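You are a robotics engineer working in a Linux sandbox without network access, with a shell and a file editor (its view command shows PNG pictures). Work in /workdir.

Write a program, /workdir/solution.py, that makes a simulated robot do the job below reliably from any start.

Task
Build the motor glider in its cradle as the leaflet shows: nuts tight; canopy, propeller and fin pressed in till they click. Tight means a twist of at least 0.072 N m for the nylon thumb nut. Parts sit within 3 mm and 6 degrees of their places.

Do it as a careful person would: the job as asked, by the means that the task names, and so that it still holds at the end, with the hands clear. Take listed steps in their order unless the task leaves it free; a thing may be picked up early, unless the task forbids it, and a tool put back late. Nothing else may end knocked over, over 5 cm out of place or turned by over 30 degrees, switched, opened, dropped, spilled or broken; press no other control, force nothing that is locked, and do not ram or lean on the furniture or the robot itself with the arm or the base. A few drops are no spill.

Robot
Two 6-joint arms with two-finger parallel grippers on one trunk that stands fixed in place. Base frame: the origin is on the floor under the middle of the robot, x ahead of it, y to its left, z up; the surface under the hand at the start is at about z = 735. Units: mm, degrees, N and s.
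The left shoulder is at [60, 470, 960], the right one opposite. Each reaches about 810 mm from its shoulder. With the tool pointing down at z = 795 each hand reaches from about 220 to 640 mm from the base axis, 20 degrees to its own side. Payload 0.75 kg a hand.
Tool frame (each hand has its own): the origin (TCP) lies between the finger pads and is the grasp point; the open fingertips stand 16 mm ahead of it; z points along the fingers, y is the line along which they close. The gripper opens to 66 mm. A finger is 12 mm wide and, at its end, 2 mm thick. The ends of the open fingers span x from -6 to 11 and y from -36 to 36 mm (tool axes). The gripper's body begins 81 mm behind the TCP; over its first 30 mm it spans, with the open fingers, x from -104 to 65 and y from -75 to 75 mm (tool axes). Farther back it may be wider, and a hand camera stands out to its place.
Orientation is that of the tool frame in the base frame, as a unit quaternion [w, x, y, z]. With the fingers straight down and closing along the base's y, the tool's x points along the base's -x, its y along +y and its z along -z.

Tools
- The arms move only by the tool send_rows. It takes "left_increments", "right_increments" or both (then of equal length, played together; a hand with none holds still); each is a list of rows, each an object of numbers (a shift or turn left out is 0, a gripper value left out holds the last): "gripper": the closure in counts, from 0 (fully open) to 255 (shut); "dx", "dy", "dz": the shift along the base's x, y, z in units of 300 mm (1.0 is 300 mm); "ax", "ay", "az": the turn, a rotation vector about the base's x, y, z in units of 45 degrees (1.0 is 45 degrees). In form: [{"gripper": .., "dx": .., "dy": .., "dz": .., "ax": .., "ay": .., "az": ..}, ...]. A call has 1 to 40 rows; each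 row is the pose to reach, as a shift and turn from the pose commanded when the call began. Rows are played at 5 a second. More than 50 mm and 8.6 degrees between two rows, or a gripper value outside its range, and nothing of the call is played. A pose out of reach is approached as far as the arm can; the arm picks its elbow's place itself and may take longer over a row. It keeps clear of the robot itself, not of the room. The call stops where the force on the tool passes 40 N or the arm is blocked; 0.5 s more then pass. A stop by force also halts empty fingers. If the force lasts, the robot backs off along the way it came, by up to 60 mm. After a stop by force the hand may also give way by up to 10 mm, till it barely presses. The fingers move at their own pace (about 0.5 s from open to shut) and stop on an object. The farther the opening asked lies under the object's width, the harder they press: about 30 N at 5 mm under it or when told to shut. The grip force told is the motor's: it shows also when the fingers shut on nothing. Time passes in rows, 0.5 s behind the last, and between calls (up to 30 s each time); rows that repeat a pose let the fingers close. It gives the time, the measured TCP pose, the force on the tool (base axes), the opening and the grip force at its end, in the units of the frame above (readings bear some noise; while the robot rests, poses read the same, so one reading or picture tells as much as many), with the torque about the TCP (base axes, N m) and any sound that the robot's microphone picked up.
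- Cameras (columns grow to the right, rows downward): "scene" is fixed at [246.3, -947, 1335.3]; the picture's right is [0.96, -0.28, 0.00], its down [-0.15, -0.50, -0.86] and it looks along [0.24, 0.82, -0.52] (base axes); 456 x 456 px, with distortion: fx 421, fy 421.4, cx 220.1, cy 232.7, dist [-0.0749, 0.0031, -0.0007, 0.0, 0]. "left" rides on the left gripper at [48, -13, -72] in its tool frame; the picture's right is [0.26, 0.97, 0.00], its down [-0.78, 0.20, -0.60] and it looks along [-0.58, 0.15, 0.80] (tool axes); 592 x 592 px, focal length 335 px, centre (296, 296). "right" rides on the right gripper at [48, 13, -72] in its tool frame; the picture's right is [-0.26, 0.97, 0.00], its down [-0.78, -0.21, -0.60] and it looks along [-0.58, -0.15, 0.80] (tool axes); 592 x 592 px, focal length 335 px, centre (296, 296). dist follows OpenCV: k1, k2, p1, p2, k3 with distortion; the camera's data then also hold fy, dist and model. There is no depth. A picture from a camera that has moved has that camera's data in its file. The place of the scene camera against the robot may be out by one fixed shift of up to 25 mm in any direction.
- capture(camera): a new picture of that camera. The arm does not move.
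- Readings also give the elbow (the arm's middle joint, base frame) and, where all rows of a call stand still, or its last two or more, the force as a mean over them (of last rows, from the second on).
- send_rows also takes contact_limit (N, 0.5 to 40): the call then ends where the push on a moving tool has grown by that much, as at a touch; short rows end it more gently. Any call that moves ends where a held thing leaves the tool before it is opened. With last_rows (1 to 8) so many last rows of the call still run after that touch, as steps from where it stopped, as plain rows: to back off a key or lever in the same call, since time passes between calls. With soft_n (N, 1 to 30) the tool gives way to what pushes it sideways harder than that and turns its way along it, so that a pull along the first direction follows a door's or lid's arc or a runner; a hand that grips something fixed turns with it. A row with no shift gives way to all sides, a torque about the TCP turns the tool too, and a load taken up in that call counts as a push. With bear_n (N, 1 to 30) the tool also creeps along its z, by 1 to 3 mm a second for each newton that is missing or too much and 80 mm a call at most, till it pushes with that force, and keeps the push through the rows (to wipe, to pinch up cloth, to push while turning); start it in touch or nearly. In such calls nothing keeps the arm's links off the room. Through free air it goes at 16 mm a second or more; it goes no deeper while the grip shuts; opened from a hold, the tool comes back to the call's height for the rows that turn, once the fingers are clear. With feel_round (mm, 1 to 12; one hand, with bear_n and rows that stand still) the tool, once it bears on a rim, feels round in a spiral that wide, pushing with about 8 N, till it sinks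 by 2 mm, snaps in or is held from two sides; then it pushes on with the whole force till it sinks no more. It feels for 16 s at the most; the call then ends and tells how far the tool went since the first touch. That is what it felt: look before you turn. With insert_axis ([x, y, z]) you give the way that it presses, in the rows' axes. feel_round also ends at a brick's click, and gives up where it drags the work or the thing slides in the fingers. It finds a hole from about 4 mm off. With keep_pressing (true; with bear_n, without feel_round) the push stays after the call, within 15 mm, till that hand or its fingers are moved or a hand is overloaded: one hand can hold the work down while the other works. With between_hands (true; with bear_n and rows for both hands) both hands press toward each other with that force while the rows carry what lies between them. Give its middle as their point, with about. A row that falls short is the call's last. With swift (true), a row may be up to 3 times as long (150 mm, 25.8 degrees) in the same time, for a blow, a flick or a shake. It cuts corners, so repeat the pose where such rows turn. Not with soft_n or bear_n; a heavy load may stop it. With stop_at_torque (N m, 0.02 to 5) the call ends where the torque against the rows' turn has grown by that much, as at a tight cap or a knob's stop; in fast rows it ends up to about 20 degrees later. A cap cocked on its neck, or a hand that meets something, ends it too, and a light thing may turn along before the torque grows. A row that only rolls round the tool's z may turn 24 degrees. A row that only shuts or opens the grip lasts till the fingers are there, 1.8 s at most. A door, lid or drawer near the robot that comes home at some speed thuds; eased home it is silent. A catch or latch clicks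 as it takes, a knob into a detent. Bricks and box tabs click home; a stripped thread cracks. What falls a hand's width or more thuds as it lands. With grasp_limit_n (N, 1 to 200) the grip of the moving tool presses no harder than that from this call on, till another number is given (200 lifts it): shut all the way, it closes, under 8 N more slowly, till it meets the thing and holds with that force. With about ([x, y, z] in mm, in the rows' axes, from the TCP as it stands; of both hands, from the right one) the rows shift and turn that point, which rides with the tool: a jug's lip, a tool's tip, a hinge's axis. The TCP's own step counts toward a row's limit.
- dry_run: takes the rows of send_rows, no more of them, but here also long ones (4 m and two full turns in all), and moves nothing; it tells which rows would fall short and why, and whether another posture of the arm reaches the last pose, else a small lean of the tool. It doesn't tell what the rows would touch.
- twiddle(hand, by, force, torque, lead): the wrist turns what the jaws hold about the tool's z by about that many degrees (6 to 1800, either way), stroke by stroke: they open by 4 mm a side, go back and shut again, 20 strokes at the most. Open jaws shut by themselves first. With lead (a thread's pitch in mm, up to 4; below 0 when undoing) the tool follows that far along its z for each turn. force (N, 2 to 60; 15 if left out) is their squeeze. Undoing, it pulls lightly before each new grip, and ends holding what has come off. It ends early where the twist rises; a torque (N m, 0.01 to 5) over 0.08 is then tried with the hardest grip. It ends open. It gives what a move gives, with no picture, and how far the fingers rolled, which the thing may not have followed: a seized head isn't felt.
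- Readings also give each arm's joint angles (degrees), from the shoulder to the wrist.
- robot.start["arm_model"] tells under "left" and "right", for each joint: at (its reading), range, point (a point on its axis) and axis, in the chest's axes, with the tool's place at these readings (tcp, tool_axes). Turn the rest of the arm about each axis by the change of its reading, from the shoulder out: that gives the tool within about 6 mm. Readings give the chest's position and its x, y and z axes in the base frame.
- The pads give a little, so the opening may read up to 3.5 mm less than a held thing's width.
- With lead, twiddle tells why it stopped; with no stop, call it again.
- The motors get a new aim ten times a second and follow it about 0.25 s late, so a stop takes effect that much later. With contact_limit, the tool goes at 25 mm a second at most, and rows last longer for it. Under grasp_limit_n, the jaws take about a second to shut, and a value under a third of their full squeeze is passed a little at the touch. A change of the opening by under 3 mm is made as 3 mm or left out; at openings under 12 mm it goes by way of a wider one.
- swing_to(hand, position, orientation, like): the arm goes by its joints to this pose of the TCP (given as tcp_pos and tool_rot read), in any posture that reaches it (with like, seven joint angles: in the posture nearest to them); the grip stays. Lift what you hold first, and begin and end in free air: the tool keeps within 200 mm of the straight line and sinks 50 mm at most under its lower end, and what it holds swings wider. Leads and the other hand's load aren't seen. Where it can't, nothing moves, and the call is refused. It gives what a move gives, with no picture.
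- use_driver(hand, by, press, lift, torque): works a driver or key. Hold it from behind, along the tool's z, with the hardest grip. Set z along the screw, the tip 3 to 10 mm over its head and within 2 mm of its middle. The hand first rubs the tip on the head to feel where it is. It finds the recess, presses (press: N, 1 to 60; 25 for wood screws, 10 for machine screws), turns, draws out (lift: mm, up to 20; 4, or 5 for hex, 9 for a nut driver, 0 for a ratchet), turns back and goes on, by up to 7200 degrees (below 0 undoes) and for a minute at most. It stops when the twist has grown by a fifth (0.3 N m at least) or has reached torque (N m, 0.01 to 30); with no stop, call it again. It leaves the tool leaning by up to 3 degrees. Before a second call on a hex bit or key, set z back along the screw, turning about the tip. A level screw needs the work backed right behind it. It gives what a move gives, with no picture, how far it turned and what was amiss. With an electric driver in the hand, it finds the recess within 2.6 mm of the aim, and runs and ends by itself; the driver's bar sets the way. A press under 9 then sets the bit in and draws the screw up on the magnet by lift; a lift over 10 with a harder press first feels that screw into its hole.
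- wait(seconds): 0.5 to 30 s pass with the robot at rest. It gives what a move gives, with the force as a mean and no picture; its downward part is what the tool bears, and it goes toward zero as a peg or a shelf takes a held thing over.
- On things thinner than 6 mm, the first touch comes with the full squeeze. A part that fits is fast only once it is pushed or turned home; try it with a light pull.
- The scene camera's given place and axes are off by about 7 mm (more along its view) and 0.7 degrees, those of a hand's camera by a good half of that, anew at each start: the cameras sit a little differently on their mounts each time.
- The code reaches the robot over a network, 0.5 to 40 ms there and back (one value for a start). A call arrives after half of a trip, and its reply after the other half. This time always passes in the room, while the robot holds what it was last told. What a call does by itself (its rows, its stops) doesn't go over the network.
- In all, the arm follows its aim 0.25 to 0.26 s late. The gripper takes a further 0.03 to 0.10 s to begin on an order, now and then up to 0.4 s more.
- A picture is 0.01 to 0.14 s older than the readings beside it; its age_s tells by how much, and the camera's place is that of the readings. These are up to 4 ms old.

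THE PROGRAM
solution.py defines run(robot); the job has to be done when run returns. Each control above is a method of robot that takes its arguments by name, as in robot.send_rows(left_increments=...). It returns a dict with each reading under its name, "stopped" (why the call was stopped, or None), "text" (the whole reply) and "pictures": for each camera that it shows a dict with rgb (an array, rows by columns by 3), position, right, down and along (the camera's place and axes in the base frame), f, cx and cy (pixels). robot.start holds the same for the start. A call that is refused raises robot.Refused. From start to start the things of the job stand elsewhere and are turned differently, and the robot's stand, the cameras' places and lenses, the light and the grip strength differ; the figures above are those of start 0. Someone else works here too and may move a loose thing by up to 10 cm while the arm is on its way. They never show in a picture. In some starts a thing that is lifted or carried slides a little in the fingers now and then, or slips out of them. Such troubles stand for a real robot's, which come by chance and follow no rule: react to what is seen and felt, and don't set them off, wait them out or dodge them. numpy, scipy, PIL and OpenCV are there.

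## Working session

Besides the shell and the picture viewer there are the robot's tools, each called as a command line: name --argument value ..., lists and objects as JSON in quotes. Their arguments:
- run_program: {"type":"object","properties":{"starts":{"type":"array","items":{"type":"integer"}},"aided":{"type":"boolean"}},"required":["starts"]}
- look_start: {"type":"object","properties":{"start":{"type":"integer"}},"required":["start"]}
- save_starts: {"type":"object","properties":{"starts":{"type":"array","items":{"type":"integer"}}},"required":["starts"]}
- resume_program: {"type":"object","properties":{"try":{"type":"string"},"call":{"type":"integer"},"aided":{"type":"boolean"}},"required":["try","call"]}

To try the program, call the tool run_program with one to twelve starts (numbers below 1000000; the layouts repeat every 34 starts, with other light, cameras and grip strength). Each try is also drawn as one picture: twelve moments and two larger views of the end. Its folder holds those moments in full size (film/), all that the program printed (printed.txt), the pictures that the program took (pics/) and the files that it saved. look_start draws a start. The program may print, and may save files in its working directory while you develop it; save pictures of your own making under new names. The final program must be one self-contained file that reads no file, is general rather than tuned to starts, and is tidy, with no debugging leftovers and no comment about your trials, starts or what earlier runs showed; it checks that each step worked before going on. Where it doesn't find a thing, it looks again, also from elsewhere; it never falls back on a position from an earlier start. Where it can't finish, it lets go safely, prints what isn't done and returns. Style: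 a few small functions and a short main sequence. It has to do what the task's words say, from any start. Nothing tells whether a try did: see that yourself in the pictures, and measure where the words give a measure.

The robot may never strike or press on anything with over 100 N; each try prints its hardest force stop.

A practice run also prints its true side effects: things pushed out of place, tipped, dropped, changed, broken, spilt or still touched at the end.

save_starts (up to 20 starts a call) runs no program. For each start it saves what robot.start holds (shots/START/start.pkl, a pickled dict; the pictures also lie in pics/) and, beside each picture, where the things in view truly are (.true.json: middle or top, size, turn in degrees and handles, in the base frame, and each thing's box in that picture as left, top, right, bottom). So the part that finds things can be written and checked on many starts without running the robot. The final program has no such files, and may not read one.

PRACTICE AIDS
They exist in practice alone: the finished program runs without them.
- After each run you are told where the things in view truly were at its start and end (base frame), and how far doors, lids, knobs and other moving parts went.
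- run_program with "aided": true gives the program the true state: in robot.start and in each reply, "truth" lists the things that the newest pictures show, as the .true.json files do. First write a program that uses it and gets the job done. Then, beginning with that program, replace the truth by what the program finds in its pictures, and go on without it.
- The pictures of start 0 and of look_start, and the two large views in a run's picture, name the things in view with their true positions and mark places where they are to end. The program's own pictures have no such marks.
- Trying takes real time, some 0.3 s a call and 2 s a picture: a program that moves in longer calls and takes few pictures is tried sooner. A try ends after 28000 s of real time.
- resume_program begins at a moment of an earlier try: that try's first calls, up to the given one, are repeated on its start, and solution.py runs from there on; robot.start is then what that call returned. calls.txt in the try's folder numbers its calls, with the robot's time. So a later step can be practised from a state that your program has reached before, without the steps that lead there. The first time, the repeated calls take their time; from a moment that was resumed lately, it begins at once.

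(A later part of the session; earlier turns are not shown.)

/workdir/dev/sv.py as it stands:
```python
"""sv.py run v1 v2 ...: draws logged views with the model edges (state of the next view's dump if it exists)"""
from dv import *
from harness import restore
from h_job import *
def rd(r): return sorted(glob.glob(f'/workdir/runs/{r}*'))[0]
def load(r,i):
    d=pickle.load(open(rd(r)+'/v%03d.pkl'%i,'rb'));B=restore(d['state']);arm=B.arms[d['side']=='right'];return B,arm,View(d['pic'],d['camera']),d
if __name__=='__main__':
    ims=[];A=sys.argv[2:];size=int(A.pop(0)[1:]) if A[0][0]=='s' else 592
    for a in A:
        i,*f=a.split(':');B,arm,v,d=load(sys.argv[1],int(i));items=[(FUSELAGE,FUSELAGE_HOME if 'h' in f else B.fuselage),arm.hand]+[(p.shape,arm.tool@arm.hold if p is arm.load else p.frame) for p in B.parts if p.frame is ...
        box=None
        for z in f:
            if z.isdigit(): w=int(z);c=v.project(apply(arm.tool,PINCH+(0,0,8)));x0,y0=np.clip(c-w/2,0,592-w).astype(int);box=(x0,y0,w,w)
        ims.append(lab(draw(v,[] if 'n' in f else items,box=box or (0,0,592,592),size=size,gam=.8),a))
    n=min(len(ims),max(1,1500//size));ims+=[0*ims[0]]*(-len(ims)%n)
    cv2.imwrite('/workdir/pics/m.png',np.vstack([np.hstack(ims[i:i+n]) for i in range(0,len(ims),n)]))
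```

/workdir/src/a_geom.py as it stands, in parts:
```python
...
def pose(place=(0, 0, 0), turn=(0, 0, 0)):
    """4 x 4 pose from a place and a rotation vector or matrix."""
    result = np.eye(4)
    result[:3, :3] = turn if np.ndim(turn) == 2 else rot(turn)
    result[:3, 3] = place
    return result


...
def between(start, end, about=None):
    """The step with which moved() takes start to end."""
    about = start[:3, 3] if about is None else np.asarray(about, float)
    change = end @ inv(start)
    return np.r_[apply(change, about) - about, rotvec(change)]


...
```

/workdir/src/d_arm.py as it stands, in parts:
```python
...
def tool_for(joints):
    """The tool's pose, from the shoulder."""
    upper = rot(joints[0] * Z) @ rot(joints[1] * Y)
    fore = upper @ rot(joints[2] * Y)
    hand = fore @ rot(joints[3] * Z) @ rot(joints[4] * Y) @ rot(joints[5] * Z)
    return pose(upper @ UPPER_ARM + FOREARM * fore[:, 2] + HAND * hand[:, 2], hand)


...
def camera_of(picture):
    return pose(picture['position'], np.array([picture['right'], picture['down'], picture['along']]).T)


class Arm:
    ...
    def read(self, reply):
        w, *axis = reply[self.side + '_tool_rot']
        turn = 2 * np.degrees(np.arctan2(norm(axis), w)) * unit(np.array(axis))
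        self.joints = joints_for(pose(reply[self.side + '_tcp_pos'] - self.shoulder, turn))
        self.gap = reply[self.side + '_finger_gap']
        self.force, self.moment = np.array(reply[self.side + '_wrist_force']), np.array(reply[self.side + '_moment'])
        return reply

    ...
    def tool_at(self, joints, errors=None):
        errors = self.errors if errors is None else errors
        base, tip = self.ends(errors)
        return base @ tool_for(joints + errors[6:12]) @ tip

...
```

```bash
cd /workdir; cat > dev/t8.py <<'E'
from sv import *
for r in ('028_start7','028_start12','022_start7'):
    C={};f=open(rd(r)+'/calls.pkl','rb')
    while True:
        try: n,name,k,rep=pickle.load(f);C[n]=rep
        except EOFError: break
    for i in (0,2,5,8,9,10,11,12):
        B,arm,v,d=load(r,i);rep=C.get(d['n']-1)
        if rep is None: continue
        j=arm.joints;T=tool_for(j);arm.read(rep);m=inv(tool_for(arm.joints))@pose(-arm.shoulder)@camera_of(d['pic']);print(r,i,arm.side,between(tool_for(arm.joints),T),m[:3,3],arm.given_mount[:3,3])
E
python dev/t8.py | sed 's/  */ /g'
```

```text
028_start7 2 right [1.02 0.42 0.49 0.06 0.03 0.09] [ 47.15 13.68 -72.9 ] [ 48.08 14.18 -72.29]
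028_start7 5 left [-0.7 -0.54 -0.48 -0.12 -0.01 -0.05] [ 49.34 -12.77 -71.33] [ 49.22 -12.04 -71.91]
028_start7 8 left [-1.65 1.69 -0.01 -0.11 0.26 0. ] [ 47.46 -13.47 -71.88] [ 49.22 -12.04 -71.91]
028_start7 9 left [-1.86 1.72 -0.03 0.01 0.34 -0.03] [ 47.39 -13.28 -71.83] [ 49.22 -12.04 -71.91]
028_start7 10 left [-1.59 1.58 -0.09 -0.13 0.28 -0.08] [ 47.57 -13.35 -71.81] [ 49.22 -12.04 -71.91]
028_start7 11 left [-2.25 1.66 -0.14 -0.13 0.27 -0.09] [ 47.25 -13.73 -71.85] [ 49.22 -12.04 -71.91]
028_start7 12 left [-2.03 1.36 -0.21 -0.17 0.2 -0.03] [ 47.37 -13.54 -71.74] [ 49.22 -12.04 -71.91]
028_start12 2 right [-0.94 0.56 -0.22 0.08 0.06 -0.06] [ 49.8 13.74 -72.2 ] [ 49.56 12.77 -72.43]
028_start12 5 left [ 0.61 -0.94 -0. -0.03 0.1 -0.03] [ 47.95 -13.84 -71.79] [ 49.09 -13.78 -71.56]
028_start12 8 left [-1.72 -1.69 -0.7 0.08 -0.03 0.08] [ 47.31 -11.95 -72.18] [ 49.09 -13.78 -71.56]
028_start12 9 left [-1.67 -1.83 -0.76 0.1 0.05 0.12] [ 47.41 -11.78 -72.09] [ 49.09 -13.78 -71.56]
028_start12 10 left [-1.75 -2.02 -0.73 0.09 -0.08 0.01] [ 47.21 -11.63 -72.26] [ 49.09 -13.78 -71.56]
028_start12 11 left [-1.33 0.23 -0.53 -0.08 -0.01 0. ] [ 48.52 -12.44 -71.25] [ 49.09 -13.78 -71.56]
028_start12 12 left [-1.77 0.3 -0.55 0.06 -0.02 0.01] [ 48.68 -11.97 -71.2 ] [ 49.09 -13.78 -71.56]
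022_start7 2 right [ 0.95 0.37 0.45 -0.01 0.05 0. ] [ 47.12 13.81 -72.89] [ 48.08 14.18 -72.29]
022_start7 5 left [-0.72 -0.57 -0.57 -0.07 -0.01 -0.1 ] [ 49.28 -12.82 -71.27] [ 49.22 -12.04 -71.91]
022_start7 8 left [-1.64 1.72 -0.12 -0.08 0.25 0.01] [ 47.45 -13.45 -71.78] [ 49.22 -12.04 -71.91]
022_start7 9 left [-1.94 1.91 -0.31 -0.05 0.3 -0.08] [ 47.16 -13.46 -71.62] [ 49.22 -12.04 -71.91]
022_start7 10 left [-1.91 1.74 -0.17 -0.12 0.28 -0.08] [ 47.21 -13.42 -71.76] [ 49.22 -12.04 -71.91]
022_start7 11 left [-2.3 1.51 -0.13 -0.14 0.23 -0.04] [ 47.14 -13.61 -71.85] [ 49.22 -12.04 -71.91]
022_start7 12 left [-2.24 1.59 -0.03 -0.15 0.31 -0.12] [ 47.34 -13.7 -71.83] [ 49.22 -12.04 -71.91]
```

```bash
cd /workdir; cat > dev/t8.py <<'E'
from sv import *
for r in ('028_start7','028_start12'):
    C={};f=open(rd(r)+'/calls.pkl','rb')
    while True:
        try: n,name,k,rep=pickle.load(f);C[n]=rep
        except EOFError: break
    for i in (2,3,5,6,8,11,15):
        B,arm,v,d=load(r,i);rep=C.get(d['n']-1)
        if rep is None: continue
        arm.read(rep);s=1 if arm.side=='left' else -1
        Rn=np.array([(.26*s,.97,0),(-.78,.205*s,-.6),(-.58,.15*s,.8)]).T;u,_,w=np.linalg.svd(Rn);M=pose((48,-13*s,-72),u@w)
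        T=pose(arm.shoulder)@tool_for(arm.joints)@M;print(r,i,arm.side,'world',between(T,camera_of(d['pic'])),'tool',between(M,inv(pose(arm.shoulder)@tool_for(arm.joints))@camera_of(d['pic'])))
E
python dev/t8.py | sed 's/  */ /g'
```

```text
028_start7 2 right world [ 0.28 1.14 0.79 -0.11 0.15 0.01] tool [-0.85 0.68 -0.9 -0.01 0.19 -0.01]
028_start7 3 right world [-0.34 1.78 0.1 -0.13 0.24 -0. ] tool [0.89 1.58 0.06 0.19 0.18 0.05]
028_start7 5 left world [-0.83 1.2 -0.42 0.04 0.18 -0.06] tool [1.34 0.23 0.67 0.09 0.15 0.07]
028_start7 6 left world [-1.04 1.51 -0. -0.13 0.23 -0.09] tool [0.65 1.69 0.31 0.04 0.25 0.12]
028_start7 8 left world [-0.38 0.6 -0.17 -0.16 0.02 -0.01] tool [-0.54 -0.47 0.12 -0.16 0.02 -0.01]
028_start7 11 left world [-0.69 0.76 -0.25 -0.11 0.02 -0.11] tool [-0.75 -0.73 0.15 -0.13 -0.02 0.09]
028_start7 15 left world [-0.61 0.72 -0.07 -0.07 0. -0.12] tool [-0.63 -0.7 0.01 -0.09 0.01 0.11]
028_start12 2 right world [-1.77 -0.73 0.42 -0.02 0.12 -0.13] tool [ 1.8 0.74 -0.2 -0.09 0.1 0.12]
028_start12 3 right world [-1.84 -0.32 0.31 0.08 0.11 -0.12] tool [ 1.7 -0.8 0.22 -0.08 0.13 0.1 ]
028_start12 5 left world [-0.61 -0.6 -0.16 0.13 0.09 -0.1 ] tool [-0.05 -0.84 0.21 -0.04 0.16 0.08]
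028_start12 6 left world [-0.87 -0.81 -0.27 -0.05 0.16 -0.03] tool [ 0.88 -0.61 0.6 0.01 0.17 0.03]
028_start12 8 left world [-0.64 -1.04 -0.33 0.02 -0.13 -0.03] tool [-0.69 1.05 -0.18 -0. 0.13 0.03]
028_start12 11 left world [-0.63 -0.83 -0.25 -0.19 0.06 -0.1 ] tool [ 0.52 0.56 0.75 -0.11 0.19 0.05]
028_start12 15 left world [-0.9 -0.86 0. -0.02 0. -0.1 ] tool [ 0.71 0.83 0.6 -0.06 0.02 0.08]
```

```bash
cd /workdir; cat > dev/t8.py <<'E'
from sv import *
from scipy.optimize import least_squares
for r,side in (('028_start7','left'),('022_start7','left'),('025','right'),('020','left')):
    C={};f=open(rd(r)+'/calls.pkl','rb')
    while True:
        try: n,name,k,rep=pickle.load(f);C[n]=rep
        except EOFError: break
    D=[]
    for i in range(len(glob.glob(rd(r)+'/v*.pkl'))):
        B,arm,v,d=load(r,i);rep=C.get(d['n']-1)
        if rep is None or arm.side!=side or not np.allclose(arm.sightings[-1][0],arm.joints): continue
        jp=arm.joints;s=arm.sightings[-1];arm.read(rep);D.append((jp,arm.joints,s[1],s[2],np.array(rep[side+'_joint angles'])))
    for k,nm in ((0,'pic'),(1,'read')):
        def res(e): return np.r_[np.concatenate([np.linalg.cholesky(x[3]).T@between(x[2],arm.tool_at(x[k],e)@arm.mount) for x in D]),e/np.sqrt(np.diag(arm.prior))]
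        e=least_squares(res,arm.errors).x;M=np.array([between(x[2],arm.tool_at(x[k],e)@arm.mount) for x in D]);print(r,nm,len(D),np.sqrt((M**2).mean(0)),np.abs(M).max(0),e[6:].round(1))
print(D[-1][1],D[-1][4])
E
python dev/t8.py | sed 's/  */ /g'
```

```text
028_start7 pic 20 [0.42 0.59 0.19 0.15 0.1 0.05] [0.97 1.08 0.39 0.33 0.2 0.08] [ 0. 0.3 -0.2 -0.2 -2.9 -2. 0.3 1.1 0.8 0.1 0.1 -0. ]
028_start7 read 20 [0.39 0.55 0.23 0.14 0.1 0.08] [0.75 1.05 0.4 0.35 0.21 0.15] [ 0.1 0.2 -0.3 -0.2 -2.9 -1.9 -0.8 0.4 0.4 -0. -0. -0. ]
022_start7 pic 22 [0.63 0.54 0.57 0.16 0.18 0.07] [1.48 1.15 2.15 0.34 0.49 0.11] [ 0.1 0.3 -0.5 -0.1 -2.6 -2.1 0.1 0.9 1.1 0. 0.1 -0. ]
022_start7 read 22 [0.56 0.54 0.55 0.18 0.17 0.08] [1.22 1.28 2.04 0.4 0.42 0.18] [ 0.1 0.2 -0.5 -0.2 -2.6 -2. -0.9 0.2 0.4 -0.1 -0. -0. ]
025 pic 18 [0.77 0.42 0.36 0.2 0.35 0.05] [2.03 1.39 0.97 0.76 1.07 0.09] [ 0. 0.6 0.1 0.3 -0.2 3.3 0.5 1.6 -1.4 0.5 0.1 0.1]
025 read 18 [0.77 0.45 0.34 0.22 0.36 0.09] [2. 1.39 0.98 0.78 1.06 0.17] [ 0. 0.6 0.1 0.3 -0.1 3.4 1.5 3. -1.3 0.6 0. 0.1]
020 pic 14 [0.14 0.19 0.16 0.03 0.06 0.03] [0.25 0.46 0.29 0.08 0.09 0.11] [ 0.1 -0.5 0.1 -0.4 0.3 -33.5 0.3 0.9 0.1 -0.2 -0. -0.6]
020 read 14 [0.09 0.19 0.13 0.04 0.07 0.05] [0.19 0.39 0.28 0.11 0.11 0.09] [ 0.1 -0.6 0.2 -0.5 0.3 -33.5 -0. 0.9 0. -0.3 -0. -0.6]
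[ -44.99 55.07 41.39 -6.78 76.66 -130.81] [ 45. 55. 0. 41.6 6.9 76.5 130.7]
```

```bash
cd /workdir; cat > dev/t8.py <<'E'
from sv import *
for r,i in (('020',3),('009',7),('025',7),('028_start11',7),('022_start2',7)):
    B,arm,v,d=load(r,i)
    for a in B.arms: print(r,a.side,a.errors.round(1),np.sqrt(np.diag(a.prior))[9:12])
E
python dev/t8.py | sed 's/  */ /g'
```

```text
020 left [63.5 69.8 -3.4 0. 0.1 0.1 0.1 -0.1 -0.5 -0.3 0.7 -3.4 -1.2 -0.5 0.4 0.1 0.1 -0.1] [3. 3. 3.]
020 right [69.5 68. -1.6 0.3 0.2 -0.5 -0.5 -0.1 -0.2 3.3 1.4 -0.9 -0. -1.1 0.4 -0.1 0. -0. ] [3. 3. 3.]
009 left [65.5 70.2 -3.2 0. 0.1 0. 0. -0.2 -0.3 -0.3 0.6 -3.6 -0.8 -0.5 0.3 0.1 -0. -0.1] [3. 3. 3.]
009 right [69.5 68. -1.6 0.3 0.2 -0.5 -0.5 -0.1 -0.2 3.3 1.4 -0.9 -0. -1.1 0.4 -0.1 0. -0. ] [3. 3. 3.]
025 left [60.2 65.2 5.3 0.4 -0.2 -0.5 -0.5 0.1 0.1 4. -0.9 -0.2 0.2 -2.7 -1.1 -0.4 0. -0. ] [3. 3. 3.]
025 right [64.4 71.4 5.8 0.1 -0.2 -0.1 -0.1 0.3 0.1 0.4 -0.1 3. -0. 1.6 -0.9 0.5 0.1 0.1] [3. 3. 3.]
028_start11 left [-42.6 18.4 -1.8 0.1 -0.1 -0.2 -0.2 0.2 -0. 1.4 -2. 0.4 -0.9 0.4 0.1 0.1 -0.1 0. ] [3. 3. 3.]
028_start11 right [-41.4 20.5 -2.1 0.1 0. 0. 0. 0.1 -0.4 -0.2 -1.2 -3.1 -0.3 -0.3 0.3 0. -0.1 -0.1] [3. 3. 3.]
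022_start2 left [16. 68.2 -2.7 0.2 -0.6 -0.2 -0.2 0.4 -0.1 1.5 0.3 0.3 0.1 -0.6 0.3 0.1 -0.2 0. ] [3. 3. 3.]
022_start2 right [11. 67.2 14.3 0.4 0.1 -0.7 -0.7 -0. 0.4 2.8 -1.1 -3.1 0.9 0.6 -0.5 -0.4 0.1 -0.1] [3. 3. 3.]
```

```bash
cd /workdir; wc -l src/*.py dev/*.py; cat src/a_geom.py src/b_model.py
```

```text
   203 src/a_geom.py
   103 src/b_model.py
   194 src/c_view.py
   230 src/d_arm.py
    63 src/e_kit.py
   129 src/f_plan.py
   131 src/h_job.py
    35 dev/arm0.py
    27 dev/ba.py
    42 dev/base0.py
    11 dev/c1.py
    29 dev/cal_f.py
    27 dev/cal_fus.py
    79 dev/cal_parts.py
    32 dev/col.py
    70 dev/dv.py
    18 dev/em.py
    33 dev/em2.py
    23 dev/fr.py
    10 dev/fr2.py
    23 dev/ft.py
    69 dev/grid0.py
    67 dev/harness.py
    36 dev/kin.py
    23 dev/ld.py
    17 dev/m7.py
    38 dev/meas.py
    17 dev/mkviews.py
    14 dev/mont.py
    15 dev/mv.py
    16 dev/sag.py
    37 dev/sim.py
    17 dev/sv.py
    15 dev/t1.py
    16 dev/t2.py
     8 dev/t3.py
    12 dev/t4.py
    21 dev/t5.py
     5 dev/t6.py
     7 dev/t7.py
     4 dev/t8.py
    13 dev/t_grid.py
    16 dev/why.py
    28 dev/x1.py
    15 dev/x2.py
    21 dev/x3.py
    29 dev/x4.py
    20 dev/x5.py
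    21 dev/x6.py
    17 dev/x7.py
    11 dev/zoom.py
  2157 total
"""Builds the motor glider in its cradle.

All places are in the board's frame: the origin is the middle of the board's top, x points away from the robot, y toward
the glider's nose and z up. Units are mm, degrees and N. The hand cameras find their own place from the board's grid,
which calibrates each arm as it works; parts are measured by fitting their outlines to the pictures.
"""
import itertools

import cv2
import numpy as np
from numpy.linalg import inv, norm
from scipy.spatial import ConvexHull

X, Y, Z = np.eye(3)
HOOKS = []  #DEV
def note(*a): [h(*a) for h in HOOKS]  #DEV


class Trouble(Exception):
    """A step did not work out."""


# ---------------------------------------------------------------- geometry

def rot(vector):
    """Rotation matrix of a rotation vector in degrees."""
    return cv2.Rodrigues(np.radians(np.asarray(vector, float)))[0]


def rotvec(matrix):
    return np.degrees(cv2.Rodrigues(np.ascontiguousarray(matrix[:3, :3]))[0].ravel())


def pose(place=(0, 0, 0), turn=(0, 0, 0)):
    """4 x 4 pose from a place and a rotation vector or matrix."""
    result = np.eye(4)
    result[:3, :3] = turn if np.ndim(turn) == 2 else rot(turn)
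    result[:3, 3] = place
    return result


def apply(frame, points):
    return np.asarray(points, float) @ frame[:3, :3].T + frame[:3, 3]


def moved(frame, step, about=None):
    """The frame shifted by step[:3] and turned by step[3:] (if given) about a point, both in the outer axes."""
    about = frame[:3, 3] if about is None else np.asarray(about, float)
    turn = rot(step[3:]) if len(step) > 3 else np.eye(3)
    return pose(about + step[:3] + turn @ (frame[:3, 3] - about), turn @ frame[:3, :3])


def between(start, end, about=None):
    """The step with which moved() takes start to end."""
    about = start[:3, 3] if about is None else np.asarray(about, float)
    change = end @ inv(start)
    return np.r_[apply(change, about) - about, rotvec(change)]


def unit(vectors):
    return vectors / np.maximum(norm(vectors, axis=-1, keepdims=True), 1e-12)


def heading(frame):
    return np.degrees(np.arctan2(frame[1, 0], frame[0, 0]))


def angle(a, b):
    return np.degrees(np.arccos(np.clip(unit(a) @ unit(b), -1, 1)))


class Solid:
    """A convex body. Its tint tells how its colour stands out from what is round it (None: its outline isn't used)."""

    def __init__(self, points, tint=None):
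        hull = ConvexHull(np.asarray(points, float))
        normals = hull.equations[:, :3]
        pairs = [(i, j) for i, row in enumerate(hull.neighbors) for j in row if j > i and normals[i] @ normals[j] < 0.999999]
        self.tint = tint
        self.points = hull.points[hull.vertices]
        self.faces = hull.points[hull.simplices]
        walls = np.c_[np.r_[np.eye(3), -np.eye(3)], np.r_[-hull.max_bound, hull.min_bound]]
        self.planes = np.unique(np.r_[hull.equations, walls].round(5), axis=0)
        self.ends = np.array([hull.points[np.intersect1d(*hull.simplices[list(pair)])] for pair in pairs])
        self.sides = normals[np.array(pairs)]
        self.middle = (self.points.min(0) + self.points.max(0)) / 2
        self.radius = norm(self.points - self.middle, axis=1).max()

    def hit(self, eye, rays):
        """How far along each unit ray from the eye the body begins (inf where the ray misses it)."""
        result = np.full(len(rays), np.inf)
        near = norm(np.cross(rays, self.middle - eye), axis=1) < self.radius
        slope = rays[near] @ self.planes[:, :3].T + 1e-12
        reach = -(self.planes[:, :3] @ eye + self.planes[:, 3]) / slope
        enter, leave = np.where(slope < 0, reach, 0).max(1), np.where(slope > 0, reach, np.inf).min(1)
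        result[near] = np.where(enter < leave, enter, np.inf)
        return result

    def distance(self, points):
        """A lower bound of each point's distance from the body, negative inside."""
        return (points @ self.planes[:, :3].T + self.planes[:, 3]).max(1)

    def outline(self, eye):
        """The edges that bound the body as seen from the eye, each running with the body on its left."""
        facing = np.einsum('ijk,ik->ij', self.sides, eye - self.ends[:, 0]) > 0
        ends = self.ends[facing[:, 0] != facing[:, 1]]
        left = np.cross(ends[:, 1] - ends[:, 0], self.points.mean(0) - ends[:, 0])
        return np.where((np.sum(left * (eye - ends[:, 0]), 1) > 0)[:, None, None], ends, ends[:, ::-1])


class Mark:
    """A flat patch on a surface; its corners run anticlockwise as seen from outside.

    Where it is the top of a wall (1) or the mouth of a pocket (-1), only edges that hide their wall are used.
    """

    def __init__(self, corners, tint, sides=None, wall=0):
        corners = np.asarray(corners, float)
        self.corners, self.tint, self.sides, self.wall = corners, tint, sides, wall
        self.normal = unit(np.cross(corners, np.roll(corners, -1, 0)).sum(0))
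        self.ends = np.stack([corners, np.roll(corners, -1, 0)], 1)[slice(None) if sides is None else list(sides)]

    def at(self, frame):
        return Mark(apply(frame, self.corners), self.tint, self.sides, self.wall)

    def outline(self, eye):
        sights, walls = unit(eye - self.ends.mean(1)), unit(np.cross(self.ends[:, 1] - self.ends[:, 0], self.normal))
        return self.ends[(sights @ self.normal > 0.15) & (self.wall * np.sum(sights * walls, 1) < 0.04)]


class Shape:
    """Solids and marks in one frame."""

    def __init__(self, solids, marks=()):
        self.solids, self.marks = list(solids), list(marks)
        self.points = np.vstack([solid.points for solid in self.solids])
        self.low, self.high = self.points.min(0), self.points.max(0)
        self.middle = (self.low + self.high) / 2

    def at(self, frame):
        return Shape([Solid(apply(frame, solid.points), solid.tint) for solid in self.solids], [mark.at(frame) for mark in self.marks])

    def cloud(self, spacing):
        """Points all over the solids' surfaces."""
        patches = [self.points]
        for face in np.vstack([solid.faces for solid in self.solids]):
            count = int(norm(face - np.roll(face, 1, 0), axis=1).max() / spacing) + 1
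            a, b = np.triu_indices(count + 1)
            patches.append(np.c_[a, b - a, count - b] @ face / count)
        points = np.vstack(patches)
        return np.r_[self.points, points[np.unique((points / spacing).round(), axis=0, return_index=True)[1]]]

    def distance(self, points, slack):
        """The least room between the shape and points with a slack round each; more than 25 mm is told as 25."""
        near = np.all((points > self.low - 30) & (points < self.high + 30), 1)
        points, slack = points[near], slack[near]
        return min((solid.distance(points) - slack).min(initial=25.0) for solid in self.solids) if near.any() else 25.0


def spread(*deviations):
    return np.diag(np.square(np.array(deviations, float)))


def turned(covariance, frame):
    """A covariance of steps along the frame's own axes, for steps along the outer ones."""
    axes = np.kron(np.eye(2), frame[:3, :3])
    return axes @ covariance @ axes.T


def corners(xs, ys, zs):
    return np.array(list(itertools.product(xs, ys, zs)), float)


def bevelled(length, width, height, bevel):
    """Corners of a box that stands on the origin, with its edges cut back."""
    half = np.array([length, width, height]) / 2
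    return np.vstack([corners(*[(-s, s) for s in half - bevel * (1 - axis)]) for axis in np.eye(3)]) + half * Z


def ring(radius, x, y, z, count=20):
    turns = np.arange(count) * 2 * np.pi / count
    return np.c_[x + radius * np.cos(turns), y + radius * np.sin(turns), np.full(count, z)]


def rectangle(x, y, z, size_x, size_y):
    return np.array([(-1, -1, 0), (1, -1, 0), (1, 1, 0), (-1, 1, 0)]) * (size_x / 2, size_y / 2, 0) + (x, y, z)


def mirrored(points, axis):
    points = np.asarray(points, float)
    return np.vstack([points, points * (1 - 2 * axis)])


def lathe(profile, count):
    """Points of a body turned about y, from (y, radius) pairs."""
    return np.vstack([ring(radius, 0, 0, y, count) for y, radius in profile])[:, [0, 2, 1]]


def oval(y, half_width, low, high, roundness, turns):
    """A cross-section between a box (roundness 0) and an ellipse (1), at the given angles."""
    sides = np.c_[np.cos(np.radians(turns)), np.sin(np.radians(turns))].round(9)
    across, up = (np.sign(sides) * np.abs(sides) ** roundness).T
    return np.c_[half_width * across, np.full(len(up), y), (high + low + (high - low) * up) / 2]
from a_geom import *  #DEV


# ---------------------------------------------------------------- the kit and the hand
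# Each part is drawn as it sits in the finished glider: y toward the nose, z up.

DARK, WHITE, PALE = (-0.33, -0.33, -0.33), (0.8, 0.3, -0.1), (1.0, 0.0, -0.6)
RED, YELLOW, BLUE, ORANGE = (1.0, -0.7, -0.5), (0.6, 0.4, -1.0), (-0.7, -0.5, 0.4), (1.0, -0.2, -0.8)
BOARD_HALF, BOARD_THICKNESS = np.array([195.0, 450.0]), 12.0
GRID = (np.array([-172.27, -123.05, -73.89, -24.84, 24.79, 73.93, 123.11, 172.23]),
        np.array([-422.16, -372.39, -322.61, -272.72, -223.09, -174.15, -124.38, -74.62, -24.89,
                  24.98, 74.73, 124.45, 174.16, 223.79, 272.82, 322.55, 372.27, 422.07]))
DECK, STUDS, STUD_TOP, WING_TOP = 64.0, (50.0, 6.0), 100.0, 89.0
PINCH = np.array([4.2, 0.0, 14.6])


def cylinder(radius, y, low, high, tint=None, count=10):
    return Solid(np.r_[ring(radius, 0, y, low, count), ring(radius, 0, y, high, count)], tint)


def fuselage_shape():
    stations = [(170, 22, 38), (-20, 22.1, 38), (-142.4, 11.1, 44), (-207, 9.1, 46)]
    sections = [np.r_[corners((-w, w), [y], (DECK, keel + 8)), corners((8 - w, w - 8), [y], [keel])] for y, w, keel in stations]
    turns = np.arange(0, 360, 22.5)
    nose = np.r_[oval(170, 21.1, 37, 71.3, 0.35, turns), oval(185, 20.2, 37.2, 72.7, 0.8, turns), oval(200, 13.5, 42.5, 69.5, 1, turns)]
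    saddle = np.r_[corners((-22, 22), (76.6, -22), [DECK]), corners((-20, 20), (76.6, -5), [80])]
    solids = [Solid(np.r_[a, b]) for a, b in zip(sections, sections[1:])] + [Solid(nose, RED), Solid(saddle)]
    solids += [cylinder(2, y, 80, STUD_TOP) for y in STUDS] + [cylinder(2, y, DECK, 68) for y in (-153, -199)]
    rear = [(side * w, y, DECK) for side in (-1, 1) for y, w, _ in stations[1:][::-side]]
    marks = [Mark(rectangle(0, 123.5, DECK, 44.1, 93), WHITE, (1, 3), 1), Mark(rear, WHITE, range(5), 1), Mark(rectangle(0, 160, DECK, 40, 20), WHITE, [2])]
    pockets = [(136, 17, 45), (96, 15, 23), (-39, 11.9, 22.9), (-71, 11.9, 22.9), (-176, 5.6, 26.8)]
    marks += [Mark(rectangle(0, y, DECK, width, length), DARK, wall=-1) for y, width, length in pockets]
    return Shape(solids, marks + [Mark(oval(200, 3.2, 52.8, 59.2, 1, -turns), (-1.0, 0.5, 0.5))])


def blocks(*ranges):
    return Shape([Solid(corners(*block)) for block in ranges])


def canopy_shape():
    arches = [(46, 20.7, 10.4), (33.3, 21.5, 18.9), (5.7, 21.5, 25.3), (-25.4, 21.5, 24.3), (-46, 21.2, 18)]
    return Shape([Solid(np.vstack([oval(y, w, -h, h, 0.75, np.arange(0, 181, 15)) for y, w, h in arches]), DARK)])


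def propeller_shape():
    blade = np.array([(x, 6.1 + side * sweep + skin, side * chord) for x, sweep, chord in ((12, -1.9, 3.8), (29, -1.7, 5.6), (53, -0.25, 2.2))
                      for side in (-1, 1) for skin in (-0.5, 0.5)])
    spinner = lathe([(0, 13), (16.3, 13), (24, 10.7), (30.1, 6.1), (33, 1.5)], 16)
    return Shape([Solid(spinner, WHITE), Solid(lathe([(0, 2), (-9, 2), (-12, 0.8)], 8)), Solid(blade, DARK), Solid(blade * (-1, 1, -1), DARK)])


def tailplane_shape():
    outline = mirrored([(12, 30.1), (79.7, 8.1), (85.9, -2.1), (85.9, -23.9), (77.5, -29)], X[:2])
    marks = [Mark(rectangle(0, 0, 5, 5.6, 26.8), DARK), Mark(rectangle(0, -8, 5, 124.2, 34), (0.0, 0.6, 0.4), (1, 3))]
    return Shape([Solid([(x, y, z) for x, y in outline for z in (0, 5)], PALE)], marks + [Mark(ring(2.25, 0, y, 5, 10), DARK) for y in (-23, 23)])


def fin_shape():
    outline = [(29.7, 16), (-5.4, 77.9), (-12.1, 83.7), (-29.8, 83.7), (-36, 77.6), (-31.9, 16)]
    return Shape([Solid([(x, y, z) for y, z in outline for x in (-2.5, 2.5)], RED), Solid(corners((-2.5, 2.5), (-13, 13), (0, 16)), RED)])


def wing_shape():
    half = np.array([(16, 40.1, 2.2), (16, 33.8, 7.5), (16, 16.6, 9.5), (16, -38.2, 1.2), (16, 32.3, 0),
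                     (218.7, 32.8, 15.5), (218.7, 28.5, 19.7), (218.7, 16.7, 21), (218.7, -21, 14.8), (218.7, 27.4, 14.9),
                     (231, 27.2, 16.8), (231, 15.7, 18.4), (231, -11.1, 14.6)])
    marks = [Mark(ring(2.4, 0, y, 9, 10), DARK) for y in (-22, 22)] + [Mark([(-7, 30, 9), (7, 30, 9), (0, 38, 9)], RED)]
    return Shape([Solid(corners((-16, 16), (-38, 40), (0, 9)), PALE), Solid(half, PALE), Solid(half * (-1, 1, 1), PALE)], marks)


def servo_shape():
    return Shape([Solid(bevelled(11, 22, 20, 1.3), BLUE), cylinder(4.5, -5, 20, 24), Solid(corners((-9, 9), (-7.2, -2.8), (24.3, 25.7)), WHITE)])


def nut_shape():
    body = np.vstack([ring(radius, 0, 0, z) for radius, z in ((6.7, 0), (7.75, 1), (7.75, 11), (6.7, 12))])
    return Shape([Solid(body, ORANGE)], [Mark(ring(2.2, 0, 0, z, 10)[::way], (-1.0, 0.0, 0.3)) for z, way in ((12, 1), (0, -1))])


GROUND = blocks(((-250, 500), (-800, 800), (-60, -BOARD_THICKNESS)), ((-195, 195), (-450, 450), (-BOARD_THICKNESS, 0)))
STANDS = blocks(((-19, 49), (140, 160), (0, 56)), ((-19, 49), (-10, 10), (0, 56)), ((-5, 35), (-208, -188), (0, 46)),
                ((-5, 35), (-219, -208), (0, 59)), ((-15, 19), (369, 389), (0, 10)), ((89, 111), (-400, -370), (0, 10)))
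FUSELAGE, WING = fuselage_shape(), wing_shape()
FUSELAGE_HOME, WING_HOME = pose((15, 0, 0)), pose((-114, 0, 12), (0, 0, 90))
LANDMARKS = Shape(FUSELAGE.at(FUSELAGE_HOME).solids + WING.at(WING_HOME).solids,
                  [Mark(rectangle(0, 0, 0, 384, 894), (-1.0, -0.1, 0.9))] + FUSELAGE.at(FUSELAGE_HOME).marks[:3])
FINGER = (np.array([(-0.8, 0, 15), (-0.8, 1.6, 15), (9.2, 0, 14.3), (9.2, 1.6, 14.3),
                    (-19.1, 5, -36.9), (-19.1, 25.2, -36.9), (20, 5, -39.6), (20, 25.2, -39.6)]),
          np.r_[corners((-21, 19), (5, 26), [-33]), corners((-27, 25), (5, 27), (-41, -55)), corners((-22, 19), (6, 27), [-81])])
PALM = Shape(blocks(((-24, 24), (-75, 75), (-115, -81)), ((24, 50), (-24, 24), (-100, -86)), ((-106, -24), (-26, 26), (-150, -100)),
                    ((-32, 32), (-36, 36), (-230, -115))).solids
             + [Solid([(x, y, z) for x, z in ((56, -72), (67, -83), (57, -95), (45, -84)) for y in (-26, 26)])])
FINGER_CLOUD, PALM_CLOUD = np.r_[Shape([Solid(FINGER[0])]).cloud(2.5), Shape([Solid(FINGER[1])]).cloud(6)], PALM.cloud(8)


def fingers(gap):
    return Shape([Solid((piece + gap / 2 * Y) * (1, side, 1), tint) for side in (-1, 1) for piece, tint in zip(FINGER, (DARK, None))])


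def hand_cloud(gap):
    """Points over the hand in the tool's frame, and the room that each needs beyond the fingertips'."""
    points = np.r_[mirrored(FINGER_CLOUD + gap / 2 * Y, Y), PALM_CLOUD]
    return points, np.clip(-points[:, 2] / 12, 0, 6)
```

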